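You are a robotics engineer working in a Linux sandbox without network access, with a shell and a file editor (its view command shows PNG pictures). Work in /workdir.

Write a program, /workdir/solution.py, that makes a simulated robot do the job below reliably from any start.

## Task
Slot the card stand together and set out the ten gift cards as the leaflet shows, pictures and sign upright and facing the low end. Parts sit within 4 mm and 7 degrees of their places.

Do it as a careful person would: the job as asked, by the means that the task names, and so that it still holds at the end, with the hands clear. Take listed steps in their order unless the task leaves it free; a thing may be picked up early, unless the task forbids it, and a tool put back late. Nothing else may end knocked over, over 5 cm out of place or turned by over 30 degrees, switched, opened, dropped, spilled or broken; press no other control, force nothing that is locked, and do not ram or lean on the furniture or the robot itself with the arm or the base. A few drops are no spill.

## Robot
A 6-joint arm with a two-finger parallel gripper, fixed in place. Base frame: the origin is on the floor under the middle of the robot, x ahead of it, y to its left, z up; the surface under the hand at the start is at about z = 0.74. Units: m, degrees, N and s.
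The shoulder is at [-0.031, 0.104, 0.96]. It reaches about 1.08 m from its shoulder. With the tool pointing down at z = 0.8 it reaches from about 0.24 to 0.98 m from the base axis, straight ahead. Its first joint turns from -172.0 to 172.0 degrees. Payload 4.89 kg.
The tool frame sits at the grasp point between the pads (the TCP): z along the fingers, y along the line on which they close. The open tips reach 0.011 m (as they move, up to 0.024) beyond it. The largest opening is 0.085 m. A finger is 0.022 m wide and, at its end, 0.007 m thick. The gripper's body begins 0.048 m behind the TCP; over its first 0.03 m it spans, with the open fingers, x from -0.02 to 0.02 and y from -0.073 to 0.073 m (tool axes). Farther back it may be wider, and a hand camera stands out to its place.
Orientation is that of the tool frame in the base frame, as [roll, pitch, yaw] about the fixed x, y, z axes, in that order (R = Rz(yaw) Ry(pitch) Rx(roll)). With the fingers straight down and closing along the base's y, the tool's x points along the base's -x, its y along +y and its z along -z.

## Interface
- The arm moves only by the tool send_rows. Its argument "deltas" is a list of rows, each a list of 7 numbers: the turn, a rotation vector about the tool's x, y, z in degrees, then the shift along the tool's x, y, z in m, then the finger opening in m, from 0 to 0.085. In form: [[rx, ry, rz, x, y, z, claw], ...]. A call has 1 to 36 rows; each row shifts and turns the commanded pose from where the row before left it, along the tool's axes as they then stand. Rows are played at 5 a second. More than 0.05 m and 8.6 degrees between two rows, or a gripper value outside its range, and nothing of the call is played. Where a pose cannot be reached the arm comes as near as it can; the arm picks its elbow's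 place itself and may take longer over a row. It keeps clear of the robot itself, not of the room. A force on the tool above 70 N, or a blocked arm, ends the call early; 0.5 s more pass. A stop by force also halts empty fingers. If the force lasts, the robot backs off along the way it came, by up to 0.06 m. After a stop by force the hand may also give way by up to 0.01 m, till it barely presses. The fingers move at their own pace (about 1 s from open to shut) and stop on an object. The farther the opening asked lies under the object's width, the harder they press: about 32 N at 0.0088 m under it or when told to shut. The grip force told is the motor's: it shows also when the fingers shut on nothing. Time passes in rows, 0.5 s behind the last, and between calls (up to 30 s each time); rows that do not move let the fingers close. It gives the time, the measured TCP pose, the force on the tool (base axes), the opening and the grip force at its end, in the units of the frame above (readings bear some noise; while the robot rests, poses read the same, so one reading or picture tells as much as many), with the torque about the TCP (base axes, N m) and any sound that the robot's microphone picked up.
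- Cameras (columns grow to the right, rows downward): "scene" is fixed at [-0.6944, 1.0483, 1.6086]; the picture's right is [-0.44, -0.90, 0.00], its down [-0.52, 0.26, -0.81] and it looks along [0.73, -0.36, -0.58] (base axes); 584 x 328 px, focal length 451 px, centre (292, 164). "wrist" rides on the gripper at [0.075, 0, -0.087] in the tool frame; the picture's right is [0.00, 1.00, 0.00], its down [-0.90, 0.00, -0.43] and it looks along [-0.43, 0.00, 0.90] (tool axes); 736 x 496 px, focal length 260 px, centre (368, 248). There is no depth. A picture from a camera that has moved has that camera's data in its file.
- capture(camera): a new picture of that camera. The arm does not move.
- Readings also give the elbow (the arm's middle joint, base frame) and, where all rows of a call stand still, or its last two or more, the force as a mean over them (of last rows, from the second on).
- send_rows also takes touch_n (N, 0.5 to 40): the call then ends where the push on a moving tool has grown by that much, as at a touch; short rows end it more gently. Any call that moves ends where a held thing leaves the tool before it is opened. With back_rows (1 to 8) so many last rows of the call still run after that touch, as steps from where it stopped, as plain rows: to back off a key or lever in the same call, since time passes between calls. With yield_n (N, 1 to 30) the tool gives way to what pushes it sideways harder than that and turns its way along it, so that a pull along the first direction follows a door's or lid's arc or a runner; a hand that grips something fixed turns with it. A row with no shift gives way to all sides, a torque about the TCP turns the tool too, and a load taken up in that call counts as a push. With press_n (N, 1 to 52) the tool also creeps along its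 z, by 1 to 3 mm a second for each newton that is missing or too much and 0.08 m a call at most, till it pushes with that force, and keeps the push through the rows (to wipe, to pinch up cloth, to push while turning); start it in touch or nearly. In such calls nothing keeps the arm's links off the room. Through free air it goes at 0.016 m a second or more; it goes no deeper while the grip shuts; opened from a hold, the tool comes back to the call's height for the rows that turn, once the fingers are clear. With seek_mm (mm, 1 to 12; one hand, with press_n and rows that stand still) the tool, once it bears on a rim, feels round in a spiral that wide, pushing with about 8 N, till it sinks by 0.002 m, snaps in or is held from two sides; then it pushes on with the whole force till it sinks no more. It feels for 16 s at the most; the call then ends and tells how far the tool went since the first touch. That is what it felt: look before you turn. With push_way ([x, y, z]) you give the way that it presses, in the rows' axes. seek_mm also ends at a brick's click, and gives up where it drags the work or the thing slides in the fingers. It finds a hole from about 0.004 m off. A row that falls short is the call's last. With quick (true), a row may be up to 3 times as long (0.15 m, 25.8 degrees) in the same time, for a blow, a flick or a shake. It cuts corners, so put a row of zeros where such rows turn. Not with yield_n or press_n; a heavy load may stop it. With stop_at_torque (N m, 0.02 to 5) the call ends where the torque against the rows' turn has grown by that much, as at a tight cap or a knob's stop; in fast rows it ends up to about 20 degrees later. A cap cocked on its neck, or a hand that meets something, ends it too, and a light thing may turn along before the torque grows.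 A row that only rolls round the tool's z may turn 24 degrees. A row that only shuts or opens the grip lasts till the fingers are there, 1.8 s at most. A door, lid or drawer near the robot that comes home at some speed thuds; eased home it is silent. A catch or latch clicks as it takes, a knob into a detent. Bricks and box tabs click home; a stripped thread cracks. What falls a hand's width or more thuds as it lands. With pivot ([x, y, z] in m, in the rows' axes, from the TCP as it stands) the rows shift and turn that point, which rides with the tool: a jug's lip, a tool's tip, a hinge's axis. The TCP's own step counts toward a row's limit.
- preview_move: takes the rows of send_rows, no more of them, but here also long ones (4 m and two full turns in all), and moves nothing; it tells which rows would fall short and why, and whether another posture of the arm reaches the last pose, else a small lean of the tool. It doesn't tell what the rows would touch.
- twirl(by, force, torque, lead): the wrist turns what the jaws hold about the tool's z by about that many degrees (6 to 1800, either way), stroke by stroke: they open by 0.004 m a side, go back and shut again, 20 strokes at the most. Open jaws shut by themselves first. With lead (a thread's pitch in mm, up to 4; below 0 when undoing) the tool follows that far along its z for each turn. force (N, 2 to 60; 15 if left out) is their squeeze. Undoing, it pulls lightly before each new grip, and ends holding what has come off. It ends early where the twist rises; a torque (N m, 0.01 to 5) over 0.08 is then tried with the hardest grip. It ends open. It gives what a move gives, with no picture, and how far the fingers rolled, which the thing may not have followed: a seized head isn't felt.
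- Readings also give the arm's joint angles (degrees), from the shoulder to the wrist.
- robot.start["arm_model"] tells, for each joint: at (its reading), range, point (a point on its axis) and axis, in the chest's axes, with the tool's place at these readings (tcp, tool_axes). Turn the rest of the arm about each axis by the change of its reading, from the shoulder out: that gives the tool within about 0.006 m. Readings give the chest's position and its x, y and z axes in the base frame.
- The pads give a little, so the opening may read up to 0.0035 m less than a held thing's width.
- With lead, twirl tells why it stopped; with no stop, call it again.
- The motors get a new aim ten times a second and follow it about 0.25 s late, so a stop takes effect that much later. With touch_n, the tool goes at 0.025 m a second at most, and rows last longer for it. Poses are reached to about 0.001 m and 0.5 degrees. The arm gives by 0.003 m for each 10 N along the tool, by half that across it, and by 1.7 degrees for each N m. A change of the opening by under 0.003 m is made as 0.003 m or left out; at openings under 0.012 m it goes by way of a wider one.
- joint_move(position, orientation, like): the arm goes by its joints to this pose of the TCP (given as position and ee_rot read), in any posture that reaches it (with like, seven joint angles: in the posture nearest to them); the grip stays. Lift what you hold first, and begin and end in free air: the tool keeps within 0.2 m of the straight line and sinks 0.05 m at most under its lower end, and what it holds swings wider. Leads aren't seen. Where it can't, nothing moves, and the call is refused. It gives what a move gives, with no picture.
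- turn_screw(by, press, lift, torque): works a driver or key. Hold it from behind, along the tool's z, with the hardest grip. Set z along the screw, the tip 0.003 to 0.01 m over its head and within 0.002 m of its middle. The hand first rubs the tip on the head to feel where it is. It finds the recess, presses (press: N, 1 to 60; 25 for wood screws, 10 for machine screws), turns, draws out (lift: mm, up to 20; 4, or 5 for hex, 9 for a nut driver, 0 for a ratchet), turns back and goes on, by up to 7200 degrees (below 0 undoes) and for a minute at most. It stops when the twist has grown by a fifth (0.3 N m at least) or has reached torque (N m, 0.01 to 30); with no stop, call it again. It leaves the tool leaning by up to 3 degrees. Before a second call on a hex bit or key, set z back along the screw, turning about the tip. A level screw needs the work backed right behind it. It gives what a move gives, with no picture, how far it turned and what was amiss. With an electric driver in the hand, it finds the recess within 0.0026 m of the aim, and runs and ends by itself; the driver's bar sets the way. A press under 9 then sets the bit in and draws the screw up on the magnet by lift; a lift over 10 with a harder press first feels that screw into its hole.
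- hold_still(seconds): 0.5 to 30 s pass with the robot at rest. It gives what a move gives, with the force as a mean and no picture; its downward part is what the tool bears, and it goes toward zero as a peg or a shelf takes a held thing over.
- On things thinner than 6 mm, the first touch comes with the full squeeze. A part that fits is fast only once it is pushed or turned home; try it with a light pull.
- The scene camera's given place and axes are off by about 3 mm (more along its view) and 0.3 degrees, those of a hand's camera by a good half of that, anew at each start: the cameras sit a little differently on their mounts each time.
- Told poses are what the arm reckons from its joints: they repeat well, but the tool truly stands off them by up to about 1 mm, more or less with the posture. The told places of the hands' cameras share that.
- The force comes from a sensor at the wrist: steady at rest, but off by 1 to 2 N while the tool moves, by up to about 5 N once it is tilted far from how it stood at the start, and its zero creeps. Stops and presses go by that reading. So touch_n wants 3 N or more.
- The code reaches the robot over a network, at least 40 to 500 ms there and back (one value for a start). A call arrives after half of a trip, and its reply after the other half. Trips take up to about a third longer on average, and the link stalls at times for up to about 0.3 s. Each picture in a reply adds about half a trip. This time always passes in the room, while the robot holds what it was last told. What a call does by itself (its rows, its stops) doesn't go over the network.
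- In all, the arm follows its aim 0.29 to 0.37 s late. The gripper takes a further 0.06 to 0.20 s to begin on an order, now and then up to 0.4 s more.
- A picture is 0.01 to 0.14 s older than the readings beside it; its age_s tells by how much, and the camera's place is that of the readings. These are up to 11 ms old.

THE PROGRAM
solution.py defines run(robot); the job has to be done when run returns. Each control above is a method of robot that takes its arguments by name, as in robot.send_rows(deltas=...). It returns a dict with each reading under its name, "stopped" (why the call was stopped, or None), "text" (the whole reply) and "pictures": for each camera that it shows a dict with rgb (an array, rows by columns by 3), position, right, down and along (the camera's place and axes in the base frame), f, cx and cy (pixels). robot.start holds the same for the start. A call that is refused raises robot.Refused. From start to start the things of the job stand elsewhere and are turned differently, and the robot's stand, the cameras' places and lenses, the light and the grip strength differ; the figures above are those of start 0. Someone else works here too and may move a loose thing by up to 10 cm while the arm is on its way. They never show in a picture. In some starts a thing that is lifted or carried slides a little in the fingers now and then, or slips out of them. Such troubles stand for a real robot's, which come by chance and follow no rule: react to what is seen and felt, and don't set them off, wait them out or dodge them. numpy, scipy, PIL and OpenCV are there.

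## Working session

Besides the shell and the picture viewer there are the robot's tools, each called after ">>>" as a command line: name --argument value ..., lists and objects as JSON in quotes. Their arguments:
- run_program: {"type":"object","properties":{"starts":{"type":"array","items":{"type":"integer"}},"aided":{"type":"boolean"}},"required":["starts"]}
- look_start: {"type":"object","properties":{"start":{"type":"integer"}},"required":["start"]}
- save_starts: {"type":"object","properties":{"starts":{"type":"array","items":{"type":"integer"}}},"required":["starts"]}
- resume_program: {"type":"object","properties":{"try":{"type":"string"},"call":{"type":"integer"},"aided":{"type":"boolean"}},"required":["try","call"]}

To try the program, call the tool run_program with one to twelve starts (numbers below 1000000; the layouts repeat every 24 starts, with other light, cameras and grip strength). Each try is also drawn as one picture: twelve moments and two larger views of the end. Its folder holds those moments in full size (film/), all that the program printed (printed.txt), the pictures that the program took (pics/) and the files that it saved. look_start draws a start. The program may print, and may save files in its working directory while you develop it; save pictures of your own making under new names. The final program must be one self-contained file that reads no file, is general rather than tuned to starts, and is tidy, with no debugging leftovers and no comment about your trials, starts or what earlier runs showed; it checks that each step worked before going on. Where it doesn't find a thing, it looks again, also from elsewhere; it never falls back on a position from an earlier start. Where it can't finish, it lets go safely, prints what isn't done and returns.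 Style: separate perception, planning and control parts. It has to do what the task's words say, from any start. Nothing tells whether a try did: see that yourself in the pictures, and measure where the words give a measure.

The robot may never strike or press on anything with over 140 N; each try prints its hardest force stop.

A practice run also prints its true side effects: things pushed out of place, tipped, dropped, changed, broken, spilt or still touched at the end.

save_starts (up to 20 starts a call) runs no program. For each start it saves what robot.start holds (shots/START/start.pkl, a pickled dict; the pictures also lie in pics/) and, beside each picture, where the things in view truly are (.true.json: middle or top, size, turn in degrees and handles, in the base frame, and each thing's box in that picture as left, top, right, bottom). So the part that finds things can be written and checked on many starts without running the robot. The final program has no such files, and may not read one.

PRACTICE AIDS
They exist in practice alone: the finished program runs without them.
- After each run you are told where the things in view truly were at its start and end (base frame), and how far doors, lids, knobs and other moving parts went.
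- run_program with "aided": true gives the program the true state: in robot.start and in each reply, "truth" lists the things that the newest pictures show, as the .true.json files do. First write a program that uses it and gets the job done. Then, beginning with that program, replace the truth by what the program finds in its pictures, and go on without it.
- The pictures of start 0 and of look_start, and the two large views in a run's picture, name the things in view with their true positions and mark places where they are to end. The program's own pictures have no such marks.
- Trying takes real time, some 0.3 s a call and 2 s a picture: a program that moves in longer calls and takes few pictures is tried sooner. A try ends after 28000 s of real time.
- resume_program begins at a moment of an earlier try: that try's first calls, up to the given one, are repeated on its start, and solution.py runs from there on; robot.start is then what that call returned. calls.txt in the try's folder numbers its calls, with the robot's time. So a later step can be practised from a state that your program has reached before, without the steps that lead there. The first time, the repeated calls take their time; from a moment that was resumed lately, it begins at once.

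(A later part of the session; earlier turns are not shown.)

```bash
cd /workdir && cat src/m3_perception.py
```

```text
# ======================================================================================
# Perception: cameras and the fitting of shapes to pictures
# ======================================================================================

LINEAR_LIGHT = (np.arange(256, dtype=np.float32) / 255) ** 2.2


def white_of(rgb):
    """The colour of white in a picture: that of its bright, nearly grey parts."""
    colours = rgb[::3, ::3].reshape(-1, 3).astype(np.float32) + 1
    greyish = colours[(colours.min(1) > 0.78 * colours.max(1)) & (colours.min(1) > 70)]
    if len(greyish) < 200:
        return np.full(3, np.percentile(colours, 90))
    return np.median(greyish[greyish.sum(1) >= np.percentile(greyish.sum(1), 40)], axis=0)


class View:
    """A picture with its camera's pose; for the hand's camera also the tool's pose and opening."""

    def __init__(self, picture, tool=None, opening=None):
        self.rgb = np.ascontiguousarray(picture["rgb"][..., :3], np.uint8)
        axes = np.stack([picture["right"], picture["down"], picture["along"]], axis=1)
        self.camera = pose_of(Rotation.from_matrix(axes).as_matrix(), np.array(picture["position"]) * 1000)
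        self.focal, self.centre = picture["f"], np.array([picture["cx"], picture["cy"]]) - 0.5
        self.tool, self.opening, self.white = tool, opening, white_of(self.rgb)

    def project(self, points, camera=None):
        """The pixels and depths of points of the base frame."""
        local = apply(inverse(self.camera if camera is None else camera), points)
        depth = local[..., 2]
        return self.focal * local[..., :2] / np.maximum(depth, 1.0)[..., None] + self.centre, depth

    def shows(self, points, solids=(), margin=6):
        """Which points lie in the picture, with neither the gripper nor the solids in front."""
        pixels, depth = self.project(points)
        seen = (depth > 20) & (pixels > margin).all(-1) & (pixels < 2 * self.centre - margin).all(-1)
        solids = list(solids)
        if self.tool is not None:
            padding = np.array([[-1.5], [1.5]])
            solids += [(pose, boxes + padding) for pose, boxes in gripper_solids(self.tool, self.opening)]
        seen[seen] = ~hidden(self.camera[:3, 3], points[seen], solids)
        return seen

    def colours(self, pixels):
        """The picture between its pixels, in linear light."""
        light = LINEAR_LIGHT[self.rgb]
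        where = [pixels[..., 1], pixels[..., 0]]
        return np.stack([map_coordinates(light[..., c], where, order=1, mode="nearest") for c in range(3)], -1)

    def shades(self, points):
        """The colours seen at points of the base frame, with white as 1."""
        return self.colours(self.project(points)[0]) ** (1 / 2.2) * 255 / self.white

    def plan(self, frame, x_range, y_range, cell):
        """The picture redrawn on the x-y plane of a frame, and which of its cells are in sight."""
        x, y = np.meshgrid(np.arange(*x_range, cell), np.arange(*y_range, cell))
        points = apply(frame, np.stack([x, y, np.zeros_like(x)], -1))
        pixels = self.project(points)[0].astype(np.float32)
        image = cv2.remap(self.rgb, pixels[..., 0], pixels[..., 1], cv2.INTER_LINEAR).astype(np.float32)
        coarse = points[::4, ::4]
        seen = self.shows(coarse.reshape(-1, 3), margin=2).reshape(coarse.shape[:2]).astype(np.uint8)
        seen = cv2.resize(cv2.erode(seen, np.ones((3, 3))), None, fx=4, fy=4, interpolation=cv2.INTER_NEAREST)
        return image, seen[:x.shape[0], :x.shape[1]] > 0


class EdgeMarks:
    """Points along those edges of a shape that a view should show."""

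    def __init__(self, view, shape, pose, solids, spacing=6.0):
        length = np.linalg.norm(shape.end - shape.start, axis=1)
        depth = np.maximum(view.project(apply(pose, (shape.start + shape.end) / 2))[1], 80)
        counts = np.maximum(np.round(length * view.focal / depth / spacing), 1).astype(int)
        edge = np.repeat(np.arange(len(counts)), counts)
        share = np.concatenate([(np.arange(n) + 0.5) / n for n in counts])
        run = (shape.end - shape.start)[edge] / length[edge, None]
        points = shape.start[edge] + run * (share * length[edge])[:, None]
        pixels = view.project(apply(pose, points))[0]
        along = view.project(apply(pose, points + run))[0] - pixels
        scale = np.linalg.norm(along, axis=1) + 1e-9
        across = np.stack([along[:, 1], -along[:, 0]], 1) / scale[:, None]
        inward = view.project(apply(pose, points + shape.inward[edge]))[0] - pixels
        across *= np.where((across * inward).sum(1) < 0, -1, 1)[:, None]
        keep = np.minimum(share, 1 - share) * length[edge] * scale > 1.5
        keep &= view.shows(apply(pose, points), [*solids, (pose, shape.boxes)])
        self.view, self.edge, self.points, self.pixels = view, edge[keep], points[keep], pixels[keep]
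        self.across, self.contrast = across[keep], shape.contrast[edge][keep]
        self.axis = np.abs(run[keep]).argmax(1)

    def match(self, reach):
        """Finds, within reach pixels across each edge, the step in the picture that it belongs to."""
        offsets = np.arange(-reach - 2, reach + 2.01, 0.25)
        along = self.across[:, ::-1] * (1, -1)
        probes = (self.pixels[:, None, None] + self.across[:, None, None] * offsets[:, None, None]
                  + along[:, None, None] * np.array([-1.0, 0.0, 1.0])[:, None])
        profile = self.view.colours(probes).mean(2)
        slope = gaussian_filter1d(profile, 2.5, axis=1, order=1) * 4
        steepness = np.linalg.norm(slope, axis=2)
        steepness *= self.contrast[:, None] * slope[..., 0] >= 0
        level = np.linalg.norm(gaussian_filter1d(profile, 4, axis=1), axis=2)
        strength = (steepness / (level + 0.03))[:, 1:-1]
        peak = (steepness[:, 1:-1] >= steepness[:, :-2]) & (steepness[:, 1:-1] > steepness[:, 2:])
        peak &= (np.abs(offsets[1:-1]) <= reach) & (strength > 0.05)
        merit = peak * np.sqrt(strength) * np.exp(-0.5 * (offsets[1:-1] / (0.7 * reach)) ** 2)
        best, rows = merit.argmax(1) + 1, np.arange(len(merit))
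        before, at, after = (steepness[rows, best + i] for i in (-1, 0, 1))
        offset = offsets[best] + 0.125 * (before - after) / np.minimum(before - 2 * at + after, -1e-9)
        self.found = merit.any(1)
        self.target = self.pixels + self.across * np.where(self.found, offset, 0)[:, None]
        return self

    def misfit(self, pose, camera=None):
        """How far, in pixels, each point of the shape at this pose is from its matched step."""
        pixels = self.view.project(apply(pose, self.points), camera)[0]
        return np.where(self.found, ((pixels - self.target) * self.across).sum(1), 9.0)


def robust_solve(misfit, start, spread, tolerance):
    """Gauss-Newton on pixel misfits, with a prior of the given spread around zero on each unknown."""
    values, noise = np.array(start, float), 0.5
    for _ in range(6):
        residual = misfit(values)
        jacobian = np.stack([(misfit(values + 0.01 * e) - residual) / 0.01 for e in np.eye(len(values))], 1)
        weighted = jacobian.T / (1 + (residual / tolerance) ** 2) / noise ** 2
        normal = weighted @ jacobian + np.diag(1 / spread ** 2)
        values -= np.linalg.solve(normal, weighted @ residual + values / spread ** 2)
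    return values


class Fit:
    """A shape's pose as found in pictures, with the share of its edge points that bear it out."""

    def __init__(self, pose, marks):
        self.pose, self.marks = pose, marks
        agree = np.concatenate([np.abs(m.misfit(pose)) < 0.9 for m in marks])
        self.count = len(agree)
        axis = np.concatenate([m.axis for m in marks])
        groups = [agree[axis == i] for i in range(3)]
        self.support = min((group.mean() for group in groups if len(group) >= 7), default=0.0)
        self.groups = [(int(group.sum()), len(group)) for group in groups]


def fit_shape(views, shape, guess, spread, solids=(), reaches=(5, 3, 2, 2), start=None, pivot=(0, 0, 0)):
    """Moves a shape from the guess (or from start) until its edges lie on those of the pictures.

    spread tells how far off the guess may be, along and about the shape's axes through pivot.
    """
    base, back = guess @ shift(*pivot), shift(*-np.array(pivot, float))
    values = np.zeros(6) if start is None else difference(base, start @ shift(*pivot))
    for reach in reaches:
        marks = [EdgeMarks(view, shape, base @ twist(values) @ back, solids).match(reach) for view in views]
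        values = robust_solve(lambda v: np.concatenate([m.misfit(base @ twist(v) @ back) for m in marks]),
                              values, np.array(spread, float), reach / 5)
    return Fit(base @ twist(values) @ back, marks)


def search_shape(view, shape, guess, moves, solids=(), blur=1.2):
    """Of the poses guess @ move, the one at which the shape's edges meet the most contrast."""
    marks = EdgeMarks(view, shape, guess, solids, spacing=8.0)
    if len(marks.points) < 8:
        return guess
    image = cv2.GaussianBlur(np.log(view.rgb + np.float32(25)), (0, 0), blur)
    slope_x, slope_y = (cv2.Sobel(image, cv2.CV_32F, i, 1 - i) * blur / 8 for i in (1, 0))
    scores = []
    for move in moves:
        pixels = view.project(apply(guess @ move, marks.points))[0]
        column, row = np.clip(np.round(pixels), 0, 2 * view.centre - 1).astype(int).T
        slope = slope_x[row, column] * marks.across[:, :1] + slope_y[row, column] * marks.across[:, 1:]
        steepness = np.linalg.norm(slope, axis=1) * (marks.contrast * slope[:, 0] >= 0)
        scores.append(np.mean(steepness / (steepness + 0.12)))
    return guess @ moves[int(np.argmax(scores))]


def grid_of_moves(pivot=(0, 0, 0), **ranges):
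    """All combinations of shifts x, y, z and turns rx, ry, rz, each given as (limit, step)."""
    ticks = [np.arange(-ranges[k][0], ranges[k][0] + 1e-6, ranges[k][1]) if k in ranges else [0.0]
             for k in ("x", "y", "z", "rx", "ry", "rz")]
    there = shift(*pivot)
    back = inverse(there)
    return [there @ twist(step) @ back for step in itertools.product(*ticks)]


def calibrate(views, board, solids):
    """The board's pose and the error of the hand camera's mount, from views at several angles."""
    told = [view.camera for view in views]
    spread = np.array([20, 20, 20, 0.02, 0.02, 5, 1.5, 1.5, 2.0, 0.2, 0.2, 0.2])
    values = np.zeros(12)
    for reach in (7, 5, 3, 2, 2):
        marks = [EdgeMarks(view, BOARD, board @ twist(values[:6]), solids).match(reach) for view in views]

        def misfit(v):
            return np.concatenate([m.misfit(board @ twist(v[:6]), camera @ twist(v[6:]))
                                   for m, camera in zip(marks, told)])

        values = robust_solve(misfit, values, spread, reach / 5)
        for view, camera in zip(views, told):
            view.camera = camera @ twist(values[6:])
    return Fit(board @ twist(values[:6]), marks), twist(values[6:])


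# ======================================================================================
# Perception: finding things without a good guess
# ======================================================================================

def match_turned(image, template, anchor, angles):
    """Correlates an image with a template at each angle: the best score and angle of each cell.

    anchor is the template's cell (column, row) that the result refers to.
    """
    radius = int(np.hypot(*np.maximum(anchor, np.subtract(template.shape[::-1], anchor)))) + 1
    best, best_angle = np.full(image.shape, -np.inf, np.float32), np.zeros(image.shape)
    for angle in angles:
        matrix = cv2.getRotationMatrix2D(tuple(map(float, anchor)), -float(angle), 1.0)
        matrix[:, 2] += radius - np.array(anchor)
        kernel = cv2.warpAffine(template, matrix, (2 * radius + 1, 2 * radius + 1))
        score = cv2.filter2D(image, -1, kernel, borderType=cv2.BORDER_CONSTANT)
        best_angle[score > best] = angle
        best = np.maximum(best, score)
    return best, best_angle


def find_tray(views):
    """The kit's frame, roughly, from the green mat with the board on it; and how well it matches."""
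    cell, extent = 6.0, (-1200.0, 1200.0)
    level = shift(z=SURFACE_HEIGHT - TABLE_Z + MAT_Z)
    votes, counts = 0.0, 0.0
    for view in views:
        image, seen = view.plan(level, extent, extent, cell)
        red, green, blue = np.moveaxis(image / view.white + 0.02, -1, 0)
        mat = (green > 1.08 * red) & (blue < 1.08 * green) & (blue > 0.95 * red) & (green > 0.2)
        votes, counts = votes + np.where(mat, 1.0, -0.2) * seen, counts + seen
    x, y = np.meshgrid(np.arange(-450, 451, cell), np.arange(-258, 145, cell))
    on_mat = (x > MAT_X[0]) & (x < MAT_X[1]) & (y > MAT_Y[0]) & (y < MAT_Y[1])
    on_board = (np.abs(x) < 125) & (np.abs(y) < 86)
    template = np.where(on_board, -2.0, np.where(on_mat, 1.0, -1.0)).astype(np.float32)
    template = (template - template.mean()) / (on_mat & ~on_board).sum()
    image = (votes / np.maximum(counts, 1)).astype(np.float32)
    score, angle = match_turned(image, template, (450 / cell, 258 / cell), np.arange(0, 360, 3))
    row, column = np.unravel_index(score.argmax(), score.shape)
    origin = shift(extent[0] + column * cell, extent[0] + row * cell, SURFACE_HEIGHT - TABLE_Z)
    return origin @ turn(Z, angle[row, column]), score.max()


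def find_board(view, guess):
    coarse = search_shape(view, BOARD, guess, grid_of_moves(x=(36, 4), y=(36, 4), rz=(6, 1.5)), blur=2.5)
    return fit_shape([view], BOARD, coarse, (10, 10, 10, 0.05, 0.05, 3), reaches=(8, 5, 3, 2))



def is_wood(colours):
    """Which colours, with white as 1, are those of the pale wood's lit faces."""
    red, green, blue = np.moveaxis(colours + 0.02, -1, 0)
    return (red > 1.25 * blue) & (red > green) & (red < 1.5 * green) & (red > 0.4)


def read_rail(view, pose, names, solids):
    """Which rail lies along the pose's x axis, and where: the best (agreement, name, pose).

    The rails are told apart by the dark slots and sockets on their middle line.
    """
    along = np.arange(-260.0, 260.1)
    points = apply(pose, [[(x, y, 0) for y in (-8.5, -1.5, 0.0, 1.5, 8.5)] for x in along])
    seen = view.shows(points.reshape(-1, 3), solids).reshape(-1, 5).all(1)
    colours = view.shades(points)
    wood, light = is_wood(colours[:, [0, 4]]).mean(1), colours.sum(-1)
    dimming = 1 - light[:, 1:4].min(1) / (light[:, [0, 4]].min(1) + 0.01)
    dark, black = np.clip((dimming - 0.03) / 0.2, 0, 1), np.clip((dimming - 0.15) / 0.3, 0, 1)
    x = np.abs(np.arange(-160.0, 160.1))
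    inside, best = x < RAIL_LENGTH / 2, (0.0, None, pose)
    for name in names:
        slots, sockets = RAIL_HOLES[name]
        slot = (np.abs(x[:, None] - slot_places(slots)) < SLOT_LENGTH / 2).any(1)
        socket = sockets & (np.abs(x - SOCKET_X) < SOCKET_WIDTH / 2)
        wrong = sum(np.correlate(found * seen, expected * 1.0) for found, expected in (
            (1 - wood, inside), (wood, ~inside), (1 - dark, slot), (1 - black, socket), (black, inside & ~slot & ~socket)))
        visible = np.correlate(seen * 1.0, np.ones_like(x))
        agreement = (1 - wrong / np.maximum(visible, 1)) * (visible > 200)
        place = agreement.argmax()
        best = max(best, (agreement[place], name, pose @ shift(place - 100.0)), key=lambda entry: entry[0])
    return best


def find_rails(view, kit, names, solids):
    """The poses of the rails that lie on the mat in a view, by name."""
    cell, x_range, y_range = 3.0, (-450.0, 600.0), (-420.0, 270.0)
    level = kit @ shift(z=MAT_Z + RAIL_HEIGHT)
    image, seen = view.plan(level, x_range, y_range, cell)
    wood = np.where(seen, is_wood(image / view.white), 0.3).astype(np.float32)
    x, y = np.meshgrid(np.arange(-156, 157, cell), np.arange(-27, 28, cell))
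    inside = (np.abs(x) < RAIL_LENGTH / 2) & (np.abs(y) < RAIL_WIDTH / 2)
    template = np.where(inside, 1 / inside.sum(), -1 / (~inside).sum()).astype(np.float32)
    score, angle = match_turned(wood, template, (156 / cell, 27 / cell), np.arange(0, 180, 2))
    found, moves, shape = [], grid_of_moves(y=(9, 1), rz=(2.5, 0.5)), RAILS["three slot rail"]
    while score.max() > 0.25 and len(found) < 8:
        row, column = np.unravel_index(score.argmax(), score.shape)
        guess = level @ shift(x_range[0] + column * cell, y_range[0] + row * cell) @ turn(Z, angle[row, column])
        run = turn(Z, angle[row, column])[:2, 0] * RAIL_LENGTH / 2 / cell
        cv2.line(score, *(np.round((column, row) + sign * run).astype(int).tolist() for sign in (-1, 1)), 0.0, 12)
        found.append(read_rail(view, search_shape(view, shape, guess, moves, solids), names, solids))
    rails = {}
    found.sort(key=lambda entry: entry[0])
    for agreement, name, pose in found:
        if agreement > 0.8:
            fit = fit_shape([view], RAILS[name], pose, (3, 2, 0.3, 0.2, 0.05, 1), solids, reaches=(3, 2, 2))
            if fit.support > 0.65:
                rails[name] = fit.pose
    return rails


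def face_colours(view, pose, x_range, z_range, solids):
    """The colours, with white as 1, of what a view shows of a part of a plate's face."""
    x, z = np.meshgrid(np.linspace(*x_range, 15), np.linspace(*z_range, 15))
    points = apply(pose, np.stack([x, np.zeros_like(x), z], -1).reshape(-1, 3))
    return view.shades(points[view.shows(points, solids)])


def name_cards(view, poses, solids):
    """The colour's name of each card that stands at one of the poses, and the worst mismatch."""
    costs = []
    for pose in poses:
        others = [(other, CARD.boxes) for other in poses if other is not pose]
        shades = face_colours(view, pose, (-26, 26), (74, 84), [*solids, *others])
        if not len(shades):
            return None, np.inf
        ratio = np.log((np.median(shades, axis=0) + 0.1) / (np.array(list(COLOURS.values())) + 0.1))
        brightness = ratio.mean(1)
        costs.append(np.hypot(np.linalg.norm(ratio - brightness[:, None], axis=1), 0.3 * brightness))
    cards, colours = linear_sum_assignment(np.square(costs))
    return [list(COLOURS)[i] for i in colours], np.array(costs)[cards, colours].max()
```

```bash
cd /workdir && cat src/m4_planning.py src/m5_control.py
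```

```text
# ======================================================================================
# Planning: reach and paths
# ======================================================================================

class Setback(Exception):
    """A step did not go as planned."""


class Kinematics:
    """The arm's joints, from the model that the robot tells at the start."""

    def __init__(self, start):
        model, chest = start["arm_model"], np.array(start["chest position"]) * 1000
        used = [i for i, axis in enumerate(model["axis"]) if np.any(axis)]
        self.at, self.range = np.array(model["at"])[used], np.array(model["range"])[used]
        self.axes = [np.array(model["axis"][i]) / np.linalg.norm(model["axis"][i]) for i in used]
        self.points = np.array(model["point"])[used] * 1000 + chest
        axes = Rotation.from_euler("xyz", start["ee_rot"], degrees=True).as_matrix()
        self.tool = pose_of(axes, np.array(model["tcp"]) * 1000 + chest)

    def azimuth(self, pose):
        x, y = pose[:2, 3] - self.points[0, :2]
        return np.degrees(np.arctan2(y, x))

    def roll(self, pose):
        """About what the last joint reads with the fingers pointing down at this pose."""
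        return wrap(self.azimuth(pose) - 10 + 180 - heading(pose))

    def joints(self, target):
        """The joint angles that reach the target with the elbow up, or None."""
        angles = np.array([self.azimuth(target) - 10, 30, 80, 110, 90, self.roll(target)])
        for _ in range(30):
            pose, axes, points = np.eye(4), [], []
            for axis, point, angle in zip(self.axes, self.points, angles - self.at):
                axes.append(pose[:3, :3] @ axis)
                points.append(apply(pose, point))
                pose = pose @ shift(*point) @ turn(axis, angle) @ shift(*-point)
            pose = pose @ self.tool
            lever = 300.0
            spin = Rotation.from_matrix(target[:3, :3] @ pose[:3, :3].T).as_rotvec()
            error = np.r_[target[:3, 3] - pose[:3, 3], spin * lever]
            if np.linalg.norm(error) < 0.5:
                return angles
            jacobian = np.hstack([np.cross(axes, pose[:3, 3] - np.array(points)), np.array(axes) * lever]).T
            step = np.degrees(np.linalg.solve(jacobian.T @ jacobian + 100 * np.eye(6), jacobian.T @ error))
            angles = angles + step * min(1.0, 20 / np.abs(step).max())
        return None

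    def reaches(self, pose, bend=22.0):
        """Whether the pose is reached with a bent elbow and no joint near its end."""
        angles = self.joints(pose)
        return (angles is not None and angles[2] > bend
                and np.all(angles > self.range[:, 0] + 8) and np.all(angles < self.range[:, 1] - 8))

    def line(self, start, end, step, angle):
        """Poses along a straight line, turning the way round that the last joint allows."""
        swing = wrap(self.azimuth(end) - self.azimuth(start)) - (self.roll(end) - self.roll(start))
        if abs(wrap(heading(end) - heading(start))) < 20 and abs(swing) < 90:
            swing = 0.0
        rest = twist_of(inverse(start) @ turn(Z, -swing) @ end)[3:]
        travel = end[:3, 3] - start[:3, 3]
        count = max(np.linalg.norm(travel) / step, (abs(swing) + np.linalg.norm(rest)) / angle)
        count = max(1, int(np.ceil(count - 1e-6)))
        return [pose_of((turn(Z, swing * s) @ start @ twist(np.r_[0, 0, 0, rest * s]))[:3, :3],
                        start[:3, 3] + travel * s) for s in np.arange(1, count + 1) / count]


class Skyline:
    """The height of the tallest thing near each place on the table."""

    CELL, REACH, MARGIN = 4.0, 900.0, 12.0

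    def __init__(self, frame, solids):
        self.local = inverse(frame)
        size = int(2 * self.REACH / self.CELL)
        self.heights = np.full((size, size), TABLE_Z, np.float32)
        blocks = [apply(self.local @ pose, list(itertools.product(*block.T))) for pose, boxes in solids for block in boxes]
        for corners in sorted(blocks, key=lambda c: c[:, 2].max()):
            cv2.fillConvexPoly(self.heights, cv2.convexHull(self.cells(corners)), float(corners[:, 2].max()))
        self.heights = cv2.dilate(self.heights, np.ones((5, 5))) + self.MARGIN

    def cells(self, points):
        return np.clip((points[:, :2] + self.REACH) / self.CELL, 0, len(self.heights) - 1).astype(np.int32)

    def lift(self, tool, points):
        """How far the tool must rise for the points that ride on it to be clear."""
        points = apply(self.local @ tool, points)
        column, row = self.cells(points).T
        return max(0.0, (self.heights[row, column] - points[:, 2]).max())


def arch(heights):
    """The lowest concave curve over a row of heights."""
    heights = np.array(heights, float)
    for _ in range(len(heights) ** 2):
        heights[1:-1] = np.maximum(heights[1:-1], (heights[:-2] + heights[2:]) / 2)
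    return heights


def route(kinematics, skyline, start, goal, points):
    """The corners of a way that rises straight up, arches over everything and comes straight down."""
    line = [start, *kinematics.line(start, goal, 10.0, 2.5)]
    levels = np.array([pose[2, 3] for pose in line])
    lifts = arch(levels + [skyline.lift(pose, points) for pose in line]) - levels
    return [raised(pose, lift) for pose, lift in zip(line, lifts)]


@functools.lru_cache(maxsize=None)
def hand_points(opening):
    """Points all over the hand, in the tool's frame."""
    return skin([*gripper_solids(np.eye(4), opening), (np.eye(4), CAMERA_HOUSING)], 7.0)


def grasp_pose(x, z, opening, facing=0.0, lean=0.0):
    """The tool's pose in a part's frame with the finger tips at (x, z), closing along its y.

    facing 0 puts the camera toward the part's +x, 180 toward -x; lean tips the hand toward +x.
    """
    return shift(x, 0, z) @ turn(Y, lean) @ turn(Z, facing) @ FINGERS_DOWN @ shift(z=-tip_reach(opening))


def hand_pose(frame, x, y, z, facing=-90.0, tilt=0.0):
    """The hand over a place; a tilt above zero turns the fingers toward the camera's side."""
    return frame @ shift(x, y, z) @ turn(Z, facing) @ FINGERS_DOWN @ turn(Y, tilt)


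def raised(pose, height):
    return shift(z=height) @ pose


# ======================================================================================
# Planning: how each kind of part is handled
# ======================================================================================

def spiral(pitch_x, pitch_y, count):
    """Offsets around a place, the nearest first."""
    cells = sorted(itertools.product(range(-4, 5), repeat=2), key=lambda c: np.hypot(*c))
    return [(i * pitch_x, j * pitch_y) for i, j in cells[:count]]


class Part:
    """A piece of the kit.  Its origin lies where it is set in; the fingers close along its y."""

    width = PLATE               # between the pads
    gaps = (9.0, 5.0, 3.0)      # room left beside it for each finger, the most first
    release = 4.0               # how far each finger backs off to let go
    hover = 32.0                # height over the grasp from which it is looked at
    aside = 50.0                # ... and how far beside it, so that its face shows
    rim = TAB_DEPTH             # height over its seat at which it begins to go in
    tilt = 0.0                  # it goes in with its top leaning toward the low end by this much
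    hook = 0.0                  # ... and feels for its seat this far to the back and the front
    gives_way = False           # whether a touch merely tips it upright in its seat
    turns = (0,)                # turns about z after which it looks the same
    play = (0.7, 0.5, 0.3, 4.0, 0.3, 0.4)       # how freely it stands in a slot
    wobbles, reaches = grid_of_moves(rx=(7, 0.5), y=(0.5, 0.5)), (3, 2, 2)
    offsets = spiral(0.7, 0.7, 21)              # where to try when it does not go in

    def __init__(self, name, shape, pose, bearers=(), place=None):
        self.name, self.shape, self.pose, self.bearers, self.place = name, shape, pose, bearers, place
        self.done = False

    def solid(self):
        return self.seat() if self.done and self.gives_way else self.pose, self.shape.boxes

    def seat(self):
        bearer = self.bearers[0].pose
        return shift(*apply(bearer, self.place[:3, 3])) @ turn(Z, heading(bearer @ self.place))

    def entering(self, seat, x, y, z):
        """Its pose on the way in, at an offset from the seat."""
        return seat @ shift(x, y, z) @ turn(X, self.tilt)

    def misplacement(self):
        return min((difference(self.seat(), self.pose @ turn(Z, angle)) for angle in self.turns),
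                   key=lambda error: abs(error[5]))

    def is_seated(self):
        error = np.abs(self.misplacement())
        return np.all(error < self.tolerance)


class Side(Part):
    aside = 0.0
    tolerance = (2.0, 2.0, 1.5, 2.0, 1.2, 2.0)

    def grasps(self):
        return [grasp_pose(-3, 36, self.width, 180)]


class Rail(Part):
    """It goes in tilted: its front edge finds the steps' notches, and the hand clears the rail above."""

    width, gaps, release, hover, turns = RAIL_WIDTH, (7.0, 4.0, 2.0, 1.2), 2.5, 45.0, (0, 180)
    rim, tilt, hook, aside = NOTCH_DEPTH + RAIL_NOTCH, 8.0, 1.2, 0.0
    play = (2.0, 2.0, 0.5, 0.5, 0.3, 1.0)
    wobbles, reaches = [np.eye(4)], (5, 3, 2, 2)
    offsets = [(x, 0.0) for x in (0, 0, 0.5, -0.5, 1.0, -1.0, 0.25, -0.25, 0.75, -0.75, 1.5, -1.5, 2.0, -2.0)]
    tolerance = (3.0, 2.0, 1.9, 3.0, 0.6, 1.0)

    def seat(self):
        board, *sides = self.bearers
        notches = [apply(inverse(board.pose) @ side.pose, self.place) for side in sides]
        x, y, _ = np.mean(notches, axis=0)
        return board.pose @ shift(x, y, self.place[2] + RAIL_HEIGHT - self.rim)

    def entering(self, seat, x, y, z):
        ceiling = RAIL_NOTCH - RAIL_HEIGHT
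        rise = RAIL_WIDTH / 2 * np.sin(np.radians(self.tilt))
        return seat @ shift(x, y, z + ceiling + rise) @ turn(X, self.tilt) @ shift(z=-ceiling)

    def grasps(self):
        return [grasp_pose(x, -depth, self.width, facing) for x in (0, 20, -20, 40, -40, 60, -60, 80, -80)
                for depth in (12, 7, 5.5) for facing in (0, 180)]


class Card(Part):
    width, gaps, release, hover, rim, tilt = CARD_THICKNESS, (9.0, 6.0, 4.0), 4.0, 30.0, SLOT_DEPTH, -1.7
    offsets, gives_way = spiral(1.0, 1.3, 21), True
    tolerance = (2.5, 2.5, 2.5, 6.5, 2.5, 3.0)

    def grasps(self):
        return [grasp_pose(0, CARD_HEIGHT - depth, self.width, facing, lean) for lean in (0, 15, 25, 35, 45)
                for facing in (0, 180) for depth in (16, 12)]


class Topper(Part):
    rim, turns = SOCKET_DEPTH, (0, 180)
    play = (0.5, 0.5, 0.3, 4.0, 4.0, 4.0)
    wobbles = grid_of_moves(rx=(6, 1), ry=(6, 1))
    tolerance = (2.0, 2.0, 2.5, 6.0, 6.0, 6.5)

    def grasps(self):
        return [grasp_pose(0, 67, self.width, facing, lean) for lean in (0, 15, 25) for facing in (0, 180)]


class Sign(Part):
    """It is held by one end with the hand leaning outward, clear of the cards behind its slot."""

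    release, rim, tilt = 3.0, SIGN_DEPTH, 3.0
    tolerance = (2.0, 2.0, 2.0, 6.5, 1.2, 2.0)

    def grasps(self):
        return [grasp_pose(end * x, 24, self.width, facing if end > 0 else 180 - facing, end * lean)
                for x, lean in ((70, 50), (74, 55)) for facing in (180, 0) for end in (-1, 1)]


def plan_grasp(kinematics, part, start, seat, solids, margin):
    """The first grasp that is in reach and clear of all else, both at the part's start and at the seat.

    Returns the part's pose as it is to be taken, the tool's pose in that frame and the opening; or None.
    """
    def clear(pose, opening):
        return clearance(apply(pose, hand_points(opening)), solids) > margin

    def in_reach(pose):
        return kinematics.reaches(pose) and kinematics.reaches(raised(pose, 100), bend=14)

    for grasp in part.grasps():
        seated = part.entering(seat, 0, 0, 0) @ grasp
        if clear(seated, part.width) and clear(seated, part.width + 2 * part.release) and in_reach(seated):
            for angle, gap in itertools.product(part.turns, part.gaps):
                pose, opening = start @ turn(Z, angle), part.width + 2 * gap
                if clear(pose @ grasp, opening) and in_reach(pose @ grasp):
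                    return pose, grasp, opening
    return None


def plan_move(kinematics, part, solids, stopovers):
    """Where to take the part next and how: to its seat, or to a stopover where the grasp can be changed."""
    for margin in (1.5, 0.3):
        plan = plan_grasp(kinematics, part, part.pose, part.seat(), solids, margin)
        if plan:
            return None, *plan
        for stopover in stopovers:
            plan = plan_grasp(kinematics, part, part.pose, stopover, solids, margin)
            if plan and plan_grasp(kinematics, part, stopover, part.seat(), solids, margin + 1):
                return stopover, *plan
    raise Setback(f"there is no room to grip the {part.name}")


# ======================================================================================
# Control
# ======================================================================================

class Arm:
    """Absolute moves, the grip, forces and pictures, on top of the robot's relative rows."""

    def __init__(self, robot):
        self.robot, self.kinematics = robot, Kinematics(robot.start)
        self.take_readings(robot.start)
        self.aim, self.claw = self.pose.copy(), min(self.opening, 85.0)
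        self.mount_error, self.mounts = np.eye(4), []

    def take_readings(self, reply):
        axes = Rotation.from_euler("xyz", reply["ee_rot"], degrees=True).as_matrix()
        self.pose = pose_of(axes, np.array(reply["position"]) * 1000)
        self.force, self.torque = np.array(reply["wrist_force"], float), np.array(reply["torque"], float)
        self.opening, self.squeeze = reply["grip_width"] * 1000, reply["grip_force"]

    def play(self, poses, rest=0, **options):
        """Sends poses as rows, then rests for so many rows; returns why the arm stopped, if it did."""
        poses = [*poses, *[None] * rest]
        for first in range(0, len(poses), 36):
            rows = []
            for pose in poses[first:first + 36]:
                step = np.zeros(6) if pose is None else difference(self.aim, pose)
                step = np.r_[step[:3].round(1), step[3:].round(2)]
                self.aim = self.aim @ twist(step)
                rows.append([*step[3:].tolist(), *(step[:3] / 1000).round(4).tolist(), round(self.claw / 1000, 4)])
            reply = self.robot.send_rows(deltas=rows, **options)
            self.take_readings(reply)
            if reply["stopped"]:
                self.aim = self.pose.copy()
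                return reply["stopped"]
        return None

    def path(self, *targets, step=40.0, angle=8.0):
        """Straight lines through the targets, with a pause at each corner."""
        poses, start = [], self.aim
        for target in targets:
            poses += [start] * bool(poses) + self.kinematics.line(start, target, step, angle)
            start = target
        return poses

    def follow(self, poses, rest=2):
        """A move through free air; the aim is kept in step with where the tool really went."""
        stopped = self.play(poses, rest)
        if stopped:
            raise Setback(f"the arm was stopped: {stopped}")
        error = difference(self.aim, self.pose)
        astray = np.linalg.norm(error[:3]) > 2.0 or np.linalg.norm(error[3:]) > 0.8
        self.aim = self.aim @ twist(error * (1.0 if astray else 0.15))

    def move(self, *targets, step=40.0, angle=8.0, rest=2):
        self.follow(self.path(*targets, step=step, angle=angle), rest)

    def sweep(self, corners, goal):
        """Rises to the first corner, passes through all of them, and comes down to the goal."""
        fine = [pose for a, b in zip(corners, corners[1:]) for pose in self.kinematics.line(a, b, 10.1, 2.6)]
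        rise = self.kinematics.line(self.aim, corners[0], 30.0, 8.0)
        descent = self.kinematics.line(corners[-1], goal, 25.0, 8.0)
        self.follow([*rise, None, *fine[2::3], corners[-1], None, *descent])

    def push(self, *targets, step=2.0, limit=15.0):
        """A slow move that may meet something, and ends early if that takes more than limit newtons."""
        return self.play(self.path(*targets, step=step, angle=step), rest=3, touch_n=limit)

    def grip(self, opening):
        self.claw = float(opening)
        self.play([], rest=1)

    def view_of(self, picture):
        view = View(picture, opening=self.opening)
        self.mounts.append(twist_of(inverse(self.pose) @ view.camera))
        view.tool = view.camera @ inverse(twist(np.mean(self.mounts, axis=0)))
        view.camera = view.camera @ self.mount_error
        return view

    def look(self):
        return self.view_of(self.robot.capture(camera="wrist")["pictures"]["wrist"])

    def look_from_afar(self):
        return View(self.robot.capture(camera="scene")["pictures"]["scene"])
```

```bash
cd /workdir && cat src/m6_job.py dev/hooks.py dev/lg.py dev/resume.py
```

```text
# ======================================================================================
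# The job
# ======================================================================================

class Builder:
    """Takes the parts one by one to their seats, looking before and after each step."""

    def __init__(self, robot):
        self.arm = Arm(robot)
        self.first_views = [View(robot.start["pictures"]["scene"]), self.arm.view_of(robot.start["pictures"]["wrist"])]
        self.kit, self.board, self.parts = None, None, []
        self.held, self.grip = None, None       # the part in the hand, and its pose in the tool's frame

    def solids(self, *without):
        known = [part for part in (self.board, *self.parts) if part.pose is not None and part not in without]
        return [(self.kit, TRAY.boxes), *(part.solid() for part in known)]

    def travel(self, goal):
        points = hand_points(self.arm.claw)
        if self.held:
            points = np.concatenate([points, skin([(self.grip, self.held.shape.boxes)], 7.0)])
        skyline = Skyline(self.kit, self.solids(self.held))
        self.arm.sweep(route(self.arm.kinematics, skyline, self.arm.aim, goal, points), goal)

    def look_at(self, part, grasp):
        """A picture from over the grasp, shifted toward the robot so that a plate shows its face."""
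        toward = -np.sign(part.pose[:3, 1] @ apply(self.kit, (0, 0, 0)) + 1e-9) if abs(self.kit[:3, 1] @ part.pose[:3, 1]) < 0.5 else -np.sign(self.kit[:3, 1] @ part.pose[:3, 1])
        self.travel(part.pose @ shift(0, toward * part.aside, part.hover) @ grasp)
        return self.arm.look()

    def look_from(self, *place):
        self.travel(hand_pose(self.kit, *place))
        return self.arm.look()

    def fit(self, part, views, spread, **options):
        return fit_shape(views, part.shape, part.pose, spread, self.solids(part), **options)

    # ---------------------------------------------------------------------------- taking stock

    def find_kit(self):
        self.kit, score = find_tray(self.first_views)
        self.board = Part("base", BOARD, self.kit)
        self.arm.claw = 85.0
        self.arm.move(hand_pose(self.kit, 0, -30, 260))
        views = [self.arm.look()]
        self.kit = self.board.pose = find_board(views[0], self.kit).pose
        for place in ((-30, 0, 150, 0, 0), (0, -10, 130, -90, 15), (0, 20, 160, -90, -12), (30, 0, 150, 180, 0)):
            self.arm.move(hand_pose(self.kit, *place))
            views.append(self.arm.look())
        sides = [(self.kit @ holder, SIDE.boxes) for holder in SIDE_HOLDERS]
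        fit, self.arm.mount_error = calibrate(views, self.kit, sides)
        self.kit = self.board.pose = fit.pose

    def list_parts(self):
        """The parts in the leaflet's order, each with its seat."""
        sides = [Side(f"{name} side", SIDE, self.kit @ holder, [self.board], shift(x, SIDE_Y) @ turn(Z, 90))
                 for name, holder, x in zip(("left", "right"), SIDE_HOLDERS, (-SIDE_X, SIDE_X))]
        rails, cards = [], []
        for (name, colours), (middle, height) in zip(LEAFLET, STEPS[::-1]):
            rails.append(Rail(name, RAILS[name], None, [self.board, *sides], (middle, 0, height)))
            cards += [Card(f"{colour} card", CARD, None, [rails[-1]], shift(x, 0, -SLOT_DEPTH))
                      for colour, x in zip(colours, slot_places(len(colours)))]
        toppers = [Topper(f"{name} butterfly", TOPPER, self.kit @ holder, [rails[0]], shift(x, 0, -SOCKET_DEPTH))
                   for name, holder, x in zip(("left", "right"), TOPPER_HOLDERS, (-SOCKET_X, SOCKET_X))]
        sign = Sign("sign", SIGN, self.kit @ SIGN_HOLDER, [self.board], shift(0, SIGN_Y, -SIGN_DEPTH))
        self.parts = [*sides, *rails, *cards, *toppers, sign]

    def survey_cards(self):
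        view = self.look_from(-285, -200, 200, -90, -15)
        poses = [self.kit @ holder for holder in CARD_HOLDERS]
        for i, pose in enumerate(poses):
            solids = self.solids() + [(other, CARD.boxes) for other in poses if other is not pose]
            leaning = search_shape(view, CARD, pose, grid_of_moves(rx=(5, 1)), solids)
            poses[i] = fit_shape([view], CARD, pose, Card.play, solids, start=leaning, reaches=(3, 2, 2)).pose
        names, mismatch = name_cards(view, poses, self.solids())
        note('cards', names, mismatch)
        for name, pose in zip(names, poses):
            next(part for part in self.parts if part.name == f"{name} card").pose = pose

    def survey_rails(self):
        loose = [part for part in self.parts if isinstance(part, Rail) and not part.done]
        for part in loose:
            part.pose = None
        for place in ((250, -30, 190), (60, -120, 200), (250, -60, 200, 0), (-60, -120, 220)):
            missing = {part.name: part for part in loose if part.pose is None}
            if not missing:
                break
            view = self.look_from(*place)
            for name, pose in find_rails(view, self.kit, missing, self.solids()).items():
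                missing[name].pose = pose

    def inspect(self, parts, *places):
        views = [self.look_from(*place) for place in places]
        for part in (self.board, *parts):
            fit = self.fit(part, views, (0.5, 0.5, 0.5, 0.05, 0.05, 0.1) if part is self.board else (1, 1, 2, 0.5 if isinstance(part, Rail) else 4, 1, 1))
            part.pose = fit.pose
            if part is not self.board:
                note('inspect', part.name, part.misplacement(), fit.support, part.is_seated())

    # ---------------------------------------------------------------------------- moving a part

    def locate(self, part, view, spread):
        upright = shift(*part.pose[:3, 3]) @ turn(Z, heading(part.pose))
        start = search_shape(view, part.shape, upright, part.wobbles, self.solids(part))
        fit = fit_shape([view], part.shape, upright, spread, self.solids(part), start=start, reaches=part.reaches)
        if fit.support < 0.5 and isinstance(part, Rail):
            raise Setback(f"the {part.name} is not where it was")
        part.pose = fit.pose

    def stopovers(self, part):
        """The empty card holders, if the part is a card."""
        cards = [card.pose[:3, 3] for card in self.parts if isinstance(card, Card)]
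        holders = [self.kit @ holder for holder in CARD_HOLDERS if isinstance(part, Card)]
        return [holder for holder in holders if np.linalg.norm(cards - holder[:3, 3], axis=1).min() > 40]

    def pick(self, part):
        arm = self.arm
        for _ in range(3):
            stopover, part.pose, grasp, arm.claw = plan_move(arm.kinematics, part, self.solids(part), self.stopovers(part))
            planned = part.pose @ grasp
            self.locate(part, self.look_at(part, grasp), part.play)
            if np.linalg.norm(difference(planned, part.pose @ grasp)[:3]) < 12:
                break
        if part.aside:
            self.travel(part.pose @ shift(z=part.hover) @ grasp)
        note('grasp', twist_of(grasp), arm.claw)
        if arm.push(part.pose @ shift(z=part.hover - 4) @ grasp, part.pose @ grasp, step=5, limit=6):
            arm.move(raised(arm.aim, part.hover), step=10)
            raise Setback(f"the fingers met something at the {part.name}")
        arm.grip(0)
        note('gripped', arm.opening, arm.squeeze, arm.force)
        if abs(arm.opening - part.width) > 1.5:
            raise Setback(f"the fingers did not close on the {part.name}")
        off = difference(inverse(grasp), inverse(arm.pose) @ part.pose)
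        self.held, self.grip = part, inverse(grasp) @ twist(off * (1, 0, 1, 0, 1, 0))
        arm.move(arm.aim @ self.grip @ shift(z=part.rim + 10) @ inverse(self.grip), step=5)
        self.check_grip(arm.look())
        return stopover

    def check_grip(self, view):
        """Measures anew how the held part sits between the fingers."""
        part = self.held
        part.pose = view.tool @ self.grip
        pivot = apply(inverse(self.grip), (0, 0, tip_reach(part.width) - 8))
        fit = self.fit(part, [view], (0.5, 0.4, 0.3, 0.3, 0.3, 0.3), pivot=pivot)
        if isinstance(part, (Side, Rail)):
            part.pose, self.grip = fit.pose, inverse(view.tool) @ fit.pose
        note_truth(self, part, view)

    def carry(self, part, seat):
        self.travel(part.entering(seat, 0, 0, part.rim + 10) @ inverse(self.grip))
        view = self.arm.look()
        self.check_grip(view)
        return view

    def check_seat(self, part, view):
        before = part.bearers[0].pose
        part.bearers[0].pose = self.fit(part.bearers[0], [view], (0.7, 0.7, 0.4, 0.1, 0.1, 0.1)).pose
        for side in part.bearers[1:]:
            side.pose = part.bearers[0].pose @ inverse(before) @ side.pose
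            side.pose = self.fit(side, [view], (0.2, 0.15, 0.1, 0.2, 0.03, 0.05)).pose

    def insert(self, part, seat):
        """Lowers the held part by short steps; where it is blocked, lifts it and tries a little aside."""
        arm = self.arm

        def at(x, y, z):
            return part.entering(seat, x, y, z) @ inverse(self.grip)

        def feel(*poses):
            arm.push(*poses)
            error = difference(part.entering(seat, 0, 0, 0), arm.pose @ self.grip)
            note(f'   feel {ncall()}', error, 'aim', difference(part.entering(seat, 0, 0, 0), arm.aim @ self.grip)[:3], 'F', seat[:3, :3].T @ (arm.force - unloaded), 'T', seat[:3, :3].T @ arm.torque)
            return error[2], (arm.force - unloaded)[2] > 2.5

        level, last = part.rim, (0, 0)
        arm.move(at(0, part.hook, level + 3), step=4, rest=3)
        unloaded = arm.force.copy()
        for x, y in part.offsets:
            depth = level - 2.5 - part.hook
            way = [at(*last, level + 2), at(x, y + part.hook, level + 2), at(x, y + part.hook, depth)]
            if part.hook:
                way += [at(x, y - part.hook, depth), at(x, y, depth - 1)]
            height, pressed = feel(*way)
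            while not pressed and depth > -6:
                depth -= 2.5
                height, pressed = feel(at(x, y, depth))
            level, last = height, (x, y)
            if level < (1.5 if isinstance(part, Rail) else 2.5):
                break
        arm.push(at(*last, level))
        return level

    def release(self, part, seat):
        arm = self.arm
        part.pose = arm.pose @ self.grip
        arm.grip(part.width + 2 * part.release)
        self.held = None
        arm.move(arm.aim @ self.grip @ shift(z=part.hover) @ inverse(self.grip), step=8)
        part.pose = seat
        view = self.look_at(part, inverse(self.grip)) if part.aside else arm.look()
        self.locate(part, view, (1, 1, 3, 0.5, 2, 0.5) if isinstance(part, Rail) else part.play)
        note('released', part.name, part.misplacement(), part.is_seated())
        note_truth(self, part, view)

    def set_in(self, part):
        for _ in range(4):
            note(f'== {part.name} call {ncall()}')
            try:
                if part.pose is None:
                    self.survey_rails()
                stopover = self.pick(part)
                seat = part.seat() if stopover is None else stopover
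                view = self.carry(part, seat)
                if stopover is None:
                    self.check_seat(part, view)
                    seat = part.seat()
                self.insert(part, seat)
                self.release(part, seat)
                if part.is_seated():
                    part.done = True
                    return
            except Setback as setback:
                print(setback)
                if self.held or not isinstance(part, Rail):
                    raise
                part.pose = None
        raise Setback(f"the {part.name} does not sit")

    def build(self):
        if self.kit is None:
            self.find_kit()
            self.list_parts()
            self.survey_cards()
            self.survey_rails()
        for part in self.parts:
            if part.done:
                continue
            checkpoint(self)
            self.set_in(part)
            if part is self.parts[1]:
                self.arm.claw = 85.0
                self.inspect(self.parts[:2], (-100, 70, 140), (100, 70, 140))
        self.arm.claw = 40.0
        self.inspect(self.parts, (0, -90, 250, -90, -25), (0, -10, 230, 90, 0))


def run(robot):
    builder = make_builder(robot)
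    try:
        builder.build()
    except Setback as setback:
        print("STOP", setback)
        builder.arm.look(); builder.arm.look_from_afar()


# ---- development hooks (not part of the final program) ----
import pickle as _pk, time as _time, base64 as _b64
np.set_printoptions(precision=2, suppress=True, linewidth=200)
_LOG = {'views': [], 'fits': [], 'calls': [], 'checkpoints': {}, 'truths': []}
_BASE = [0]
_OUT = open('notes.txt', 'w')
def note(*a): print(*a, file=_OUT, flush=True)
_print = print
def print(*a, **k):
    _print(*a, **k)
    if not k: _print('PRINT', *a, file=_OUT, flush=True)
def _shape_name(shape):
    for k, v in list(globals().items()):
        if v is shape: return k
    for k, v in RAILS.items():
        if v is shape: return k
    return '?'
_view_init = View.__init__
def _vi(self, picture, *a, **k):
    _view_init(self, picture, *a, **k)
    self.index = len(_LOG['views']); self.call = ncall(); self.truth = _LOG.get('truth'); _LOG['views'].append(self)
    cv2.imwrite(f'v{self.index:03d}.png', self.rgb[..., ::-1])
View.__init__ = _vi
_fit_shape = fit_shape
def fit_shape(views, shape, guess, spread, solids=(), **k):
    f = _fit_shape(views, shape, guess, spread, solids, **k)
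    _LOG['fits'].append(dict(views=[v.index for v in views], shape=_shape_name(shape), guess=guess, spread=spread, solids=list(solids), k=k, pose=f.pose, support=f.support))
    note(f"      fit#{len(_LOG['fits'])-1} {_shape_name(shape)} v{[v.index for v in views]} d={difference(guess, f.pose)} sup={f.support:.2f} {f.groups}")
    return f
class _Spy:
    def __init__(s, r): s.r = r; s.start = r.start; s.Refused = r.Refused
    def __getattr__(s, name):
        def call(**k):
            out = getattr(s.r, name)(**k)
            _LOG['calls'].append((name, k, {a: b for a, b in out.items() if a not in ('pictures', 'truth')}))
            heard = [l for l in out.get('text', '').split('\n') if 'sound' in l or 'heard' in l]
            if out.get('stopped') or heard: note('   CALL', ncall(), 'stopped:', out.get('stopped'), heard)
            if out.get('truth'): _LOG['truth'] = out['truth']
            return out
        return call
def ncall(): return _BASE[0] + len(_LOG['calls'])
def note_truth(b, part, view):
    t = _LOG.get('truth') or []
    key = {'side': 'side', 'card': part.name.split()[0], 'sign': 'sign'}.get(part.name.split()[-1], part.name)
    bx = part.shape.boxes; mid = apply(part.pose, (bx[:, 0].min(0) + bx[:, 1].max(0)) / 2)
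    for t in (t['things'] if isinstance(t, dict) else t):
        d = part.pose[:3, :3].T @ (np.array(t['centre']) * 1000 - mid)
        if key in t['name'] and (key != 'side' or np.linalg.norm(d) < 80):
            note('      truth-belief', d, 'yaw', round(float(wrap(t['yaw'] - heading(part.pose))), 1), 'tilt', t['tilt'], 'believed', round(float(np.degrees(np.arccos(min(1, part.pose[2, 2])))), 1))
def checkpoint(b):
    plain = lambda o: {k: v for k, v in o.__dict__.items() if k not in ('robot', 'kinematics', 'shape', 'bearers', 'place')}
    _LOG['checkpoints'][ncall()] = dict(kit=b.kit, arm=plain(b.arm), kin=b.arm.kinematics.__dict__, board=b.board.pose, parts=[plain(p) for p in b.parts], call=ncall())
    _LOG['checkpoints'][ncall()] = _pk.loads(_pk.dumps(_LOG['checkpoints'][ncall()]))
def make_builder(robot):
    if not globals().get('RESUME'): return Builder(robot)
    c = _pk.loads(_b64.b64decode(RESUME)); _BASE[0] = c['call']
    b = Builder.__new__(Builder); b.arm = Arm.__new__(Arm); b.arm.__dict__.update(c['arm']); b.arm.robot = robot
    b.arm.kinematics = Kinematics.__new__(Kinematics); b.arm.kinematics.__dict__.update(c['kin'])
    b.kit = c['kit']; b.board = Part('base', BOARD, c['board']); b.held = b.grip = None; b.list_parts()
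    for p, d in zip(b.parts, c['parts']): p.__dict__.update(d)
    return b
_run = run
def run(robot):
    t0 = _time.time()
    try: _run(_Spy(robot))
    finally:
        _LOG['views'] = [{k: v for k, v in view.__dict__.items() if k in ('camera', 'focal', 'centre', 'tool', 'opening', 'index', 'call', 'truth')} for view in _LOG['views']]
        _pk.dump(_LOG, open('log.pkl', 'wb'))
        print('calls', ncall(), 'views', len(_LOG['views']), 'real', round(_time.time() - t0))
"""helpers to load a run's log"""
import sys,glob,pickle; sys.path.insert(0,'/workdir/dev')
from core import *
np.set_printoptions(precision=2,suppress=True,linewidth=200)
def loadrun(n):
    D=glob.glob('/workdir/runs/%03d_%s'%(int(str(n).split('.')[0]),'start'+str(n).split('.')[1] if '.' in str(n) else '*'))[0]; L=pickle.load(open(D+'/log.pkl','rb'))
    class VS:
        def __getitem__(s,i):
            v=View.__new__(View); v.__dict__.update(L['views'][i]); v.rgb=cv2.imread(f'{D}/v{i:03d}.png')[...,::-1].copy(); v.white=white_of(v.rgb); return v
        def __len__(s): return len(L['views'])
    return L,VS()
def rectify(v,frame,ur,vr,s=8,grid=10,gain=1.3):
    "frame's x-z plane"
    U,V=np.meshgrid(np.arange(ur[0],ur[1],1/s),np.arange(vr[1],vr[0],-1/s))
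    q=v.project(apply(frame,np.stack([U,0*U,V],-1)))[0].astype(np.float32)
    im=cv2.convertScaleAbs(cv2.remap(v.rgb[...,::-1].copy(),q[...,0],q[...,1],cv2.INTER_CUBIC),alpha=gain); ov=im.copy()
    if grid:
        for a in range(int(np.ceil(ur[0]/grid))*grid,int(ur[1]),grid):
            x=int((a-ur[0])*s); cv2.line(ov,(x,0),(x,im.shape[0]),(255,255,0),1)
            for i in (im,ov): cv2.putText(i,str(a),(x+2,12),0,0.4,(0,0,255),1)
        for a in range(int(np.ceil(vr[0]/grid))*grid,int(vr[1]),grid):
            y=int((vr[1]-a)*s); cv2.line(ov,(0,y),(im.shape[1],y),(255,255,0),1)
            for i in (im,ov): cv2.putText(i,str(a),(2,y-2),0,0.4,(0,0,255),1)
    return cv2.addWeighted(im,0.7,ov,0.3,0)
def overlay(v,shape,pose,solids=(),s=3,pad=25,gain=1.3,size=None):
    m=EdgeMarks(v,shape,pose,solids).match(2)
    allp=v.project(apply(pose,np.r_[shape.start,shape.end]))[0]
    P=m.pixels if len(m.pixels)>3 else allp
    lo=np.clip(P.min(0)-pad,0,None).astype(int); hi=np.minimum(P.max(0)+pad,v.rgb.shape[1::-1]).astype(int)
    if size: s=min(size[0]/(hi-lo)[0],size[1]/(hi-lo)[1])
    im=cv2.convertScaleAbs(cv2.resize(v.rgb[lo[1]:hi[1],lo[0]:hi[0],::-1],None,fx=s,fy=s,interpolation=cv2.INTER_CUBIC),alpha=gain)
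    r=m.misfit(pose)
    for p,e in zip(m.pixels,r):
        cv2.circle(im,tuple(np.round(((p-lo+.5)*s-.5)*16).astype(int)),20,(0,255,0) if abs(e)<.9 else (0,0,255),-1,cv2.LINE_AA,4)
    if size:
        out=np.zeros((size[1],size[0],3),np.uint8); im=im[:size[1],:size[0]]; out[:im.shape[0],:im.shape[1]]=im; im=out
    return im
def save(ims,cols=99,name='a'):
    h=max(i.shape[0] for i in ims); 
    rows=[np.hstack([np.pad(i,((0,h-i.shape[0]),(0,2),(0,0))) for i in ims[k:k+cols]]) for k in range(0,len(ims),cols)]
    w=max(r.shape[1] for r in rows)
    cv2.imwrite(f'/workdir/view/{name}.png',np.vstack([np.pad(r,((0,2),(0,w-r.shape[1]),(0,0))) for r in rows]))
"""resume.py RUN CALL: builds a solution that goes on from that checkpoint"""
import sys,glob,pickle,base64,subprocess
n=sys.argv[1]; D=glob.glob('/workdir/runs/%03d_%s'%(int(n.split('.')[0]),'start'+n.split('.')[1] if '.' in n else '*'))[0]; L=pickle.load(open(D+'/log.pkl','rb'))
print(D,list(L['checkpoints']))
open('/workdir/dev/resume_state.py','w').write('\nRESUME = %r\n'%base64.b64encode(pickle.dumps(L['checkpoints'][int(sys.argv[2])])))
subprocess.run('./build.sh src/m6_job.py dev/hooks.py dev/resume_state.py '+' '.join(sys.argv[3:]),shell=True,cwd='/workdir')
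```

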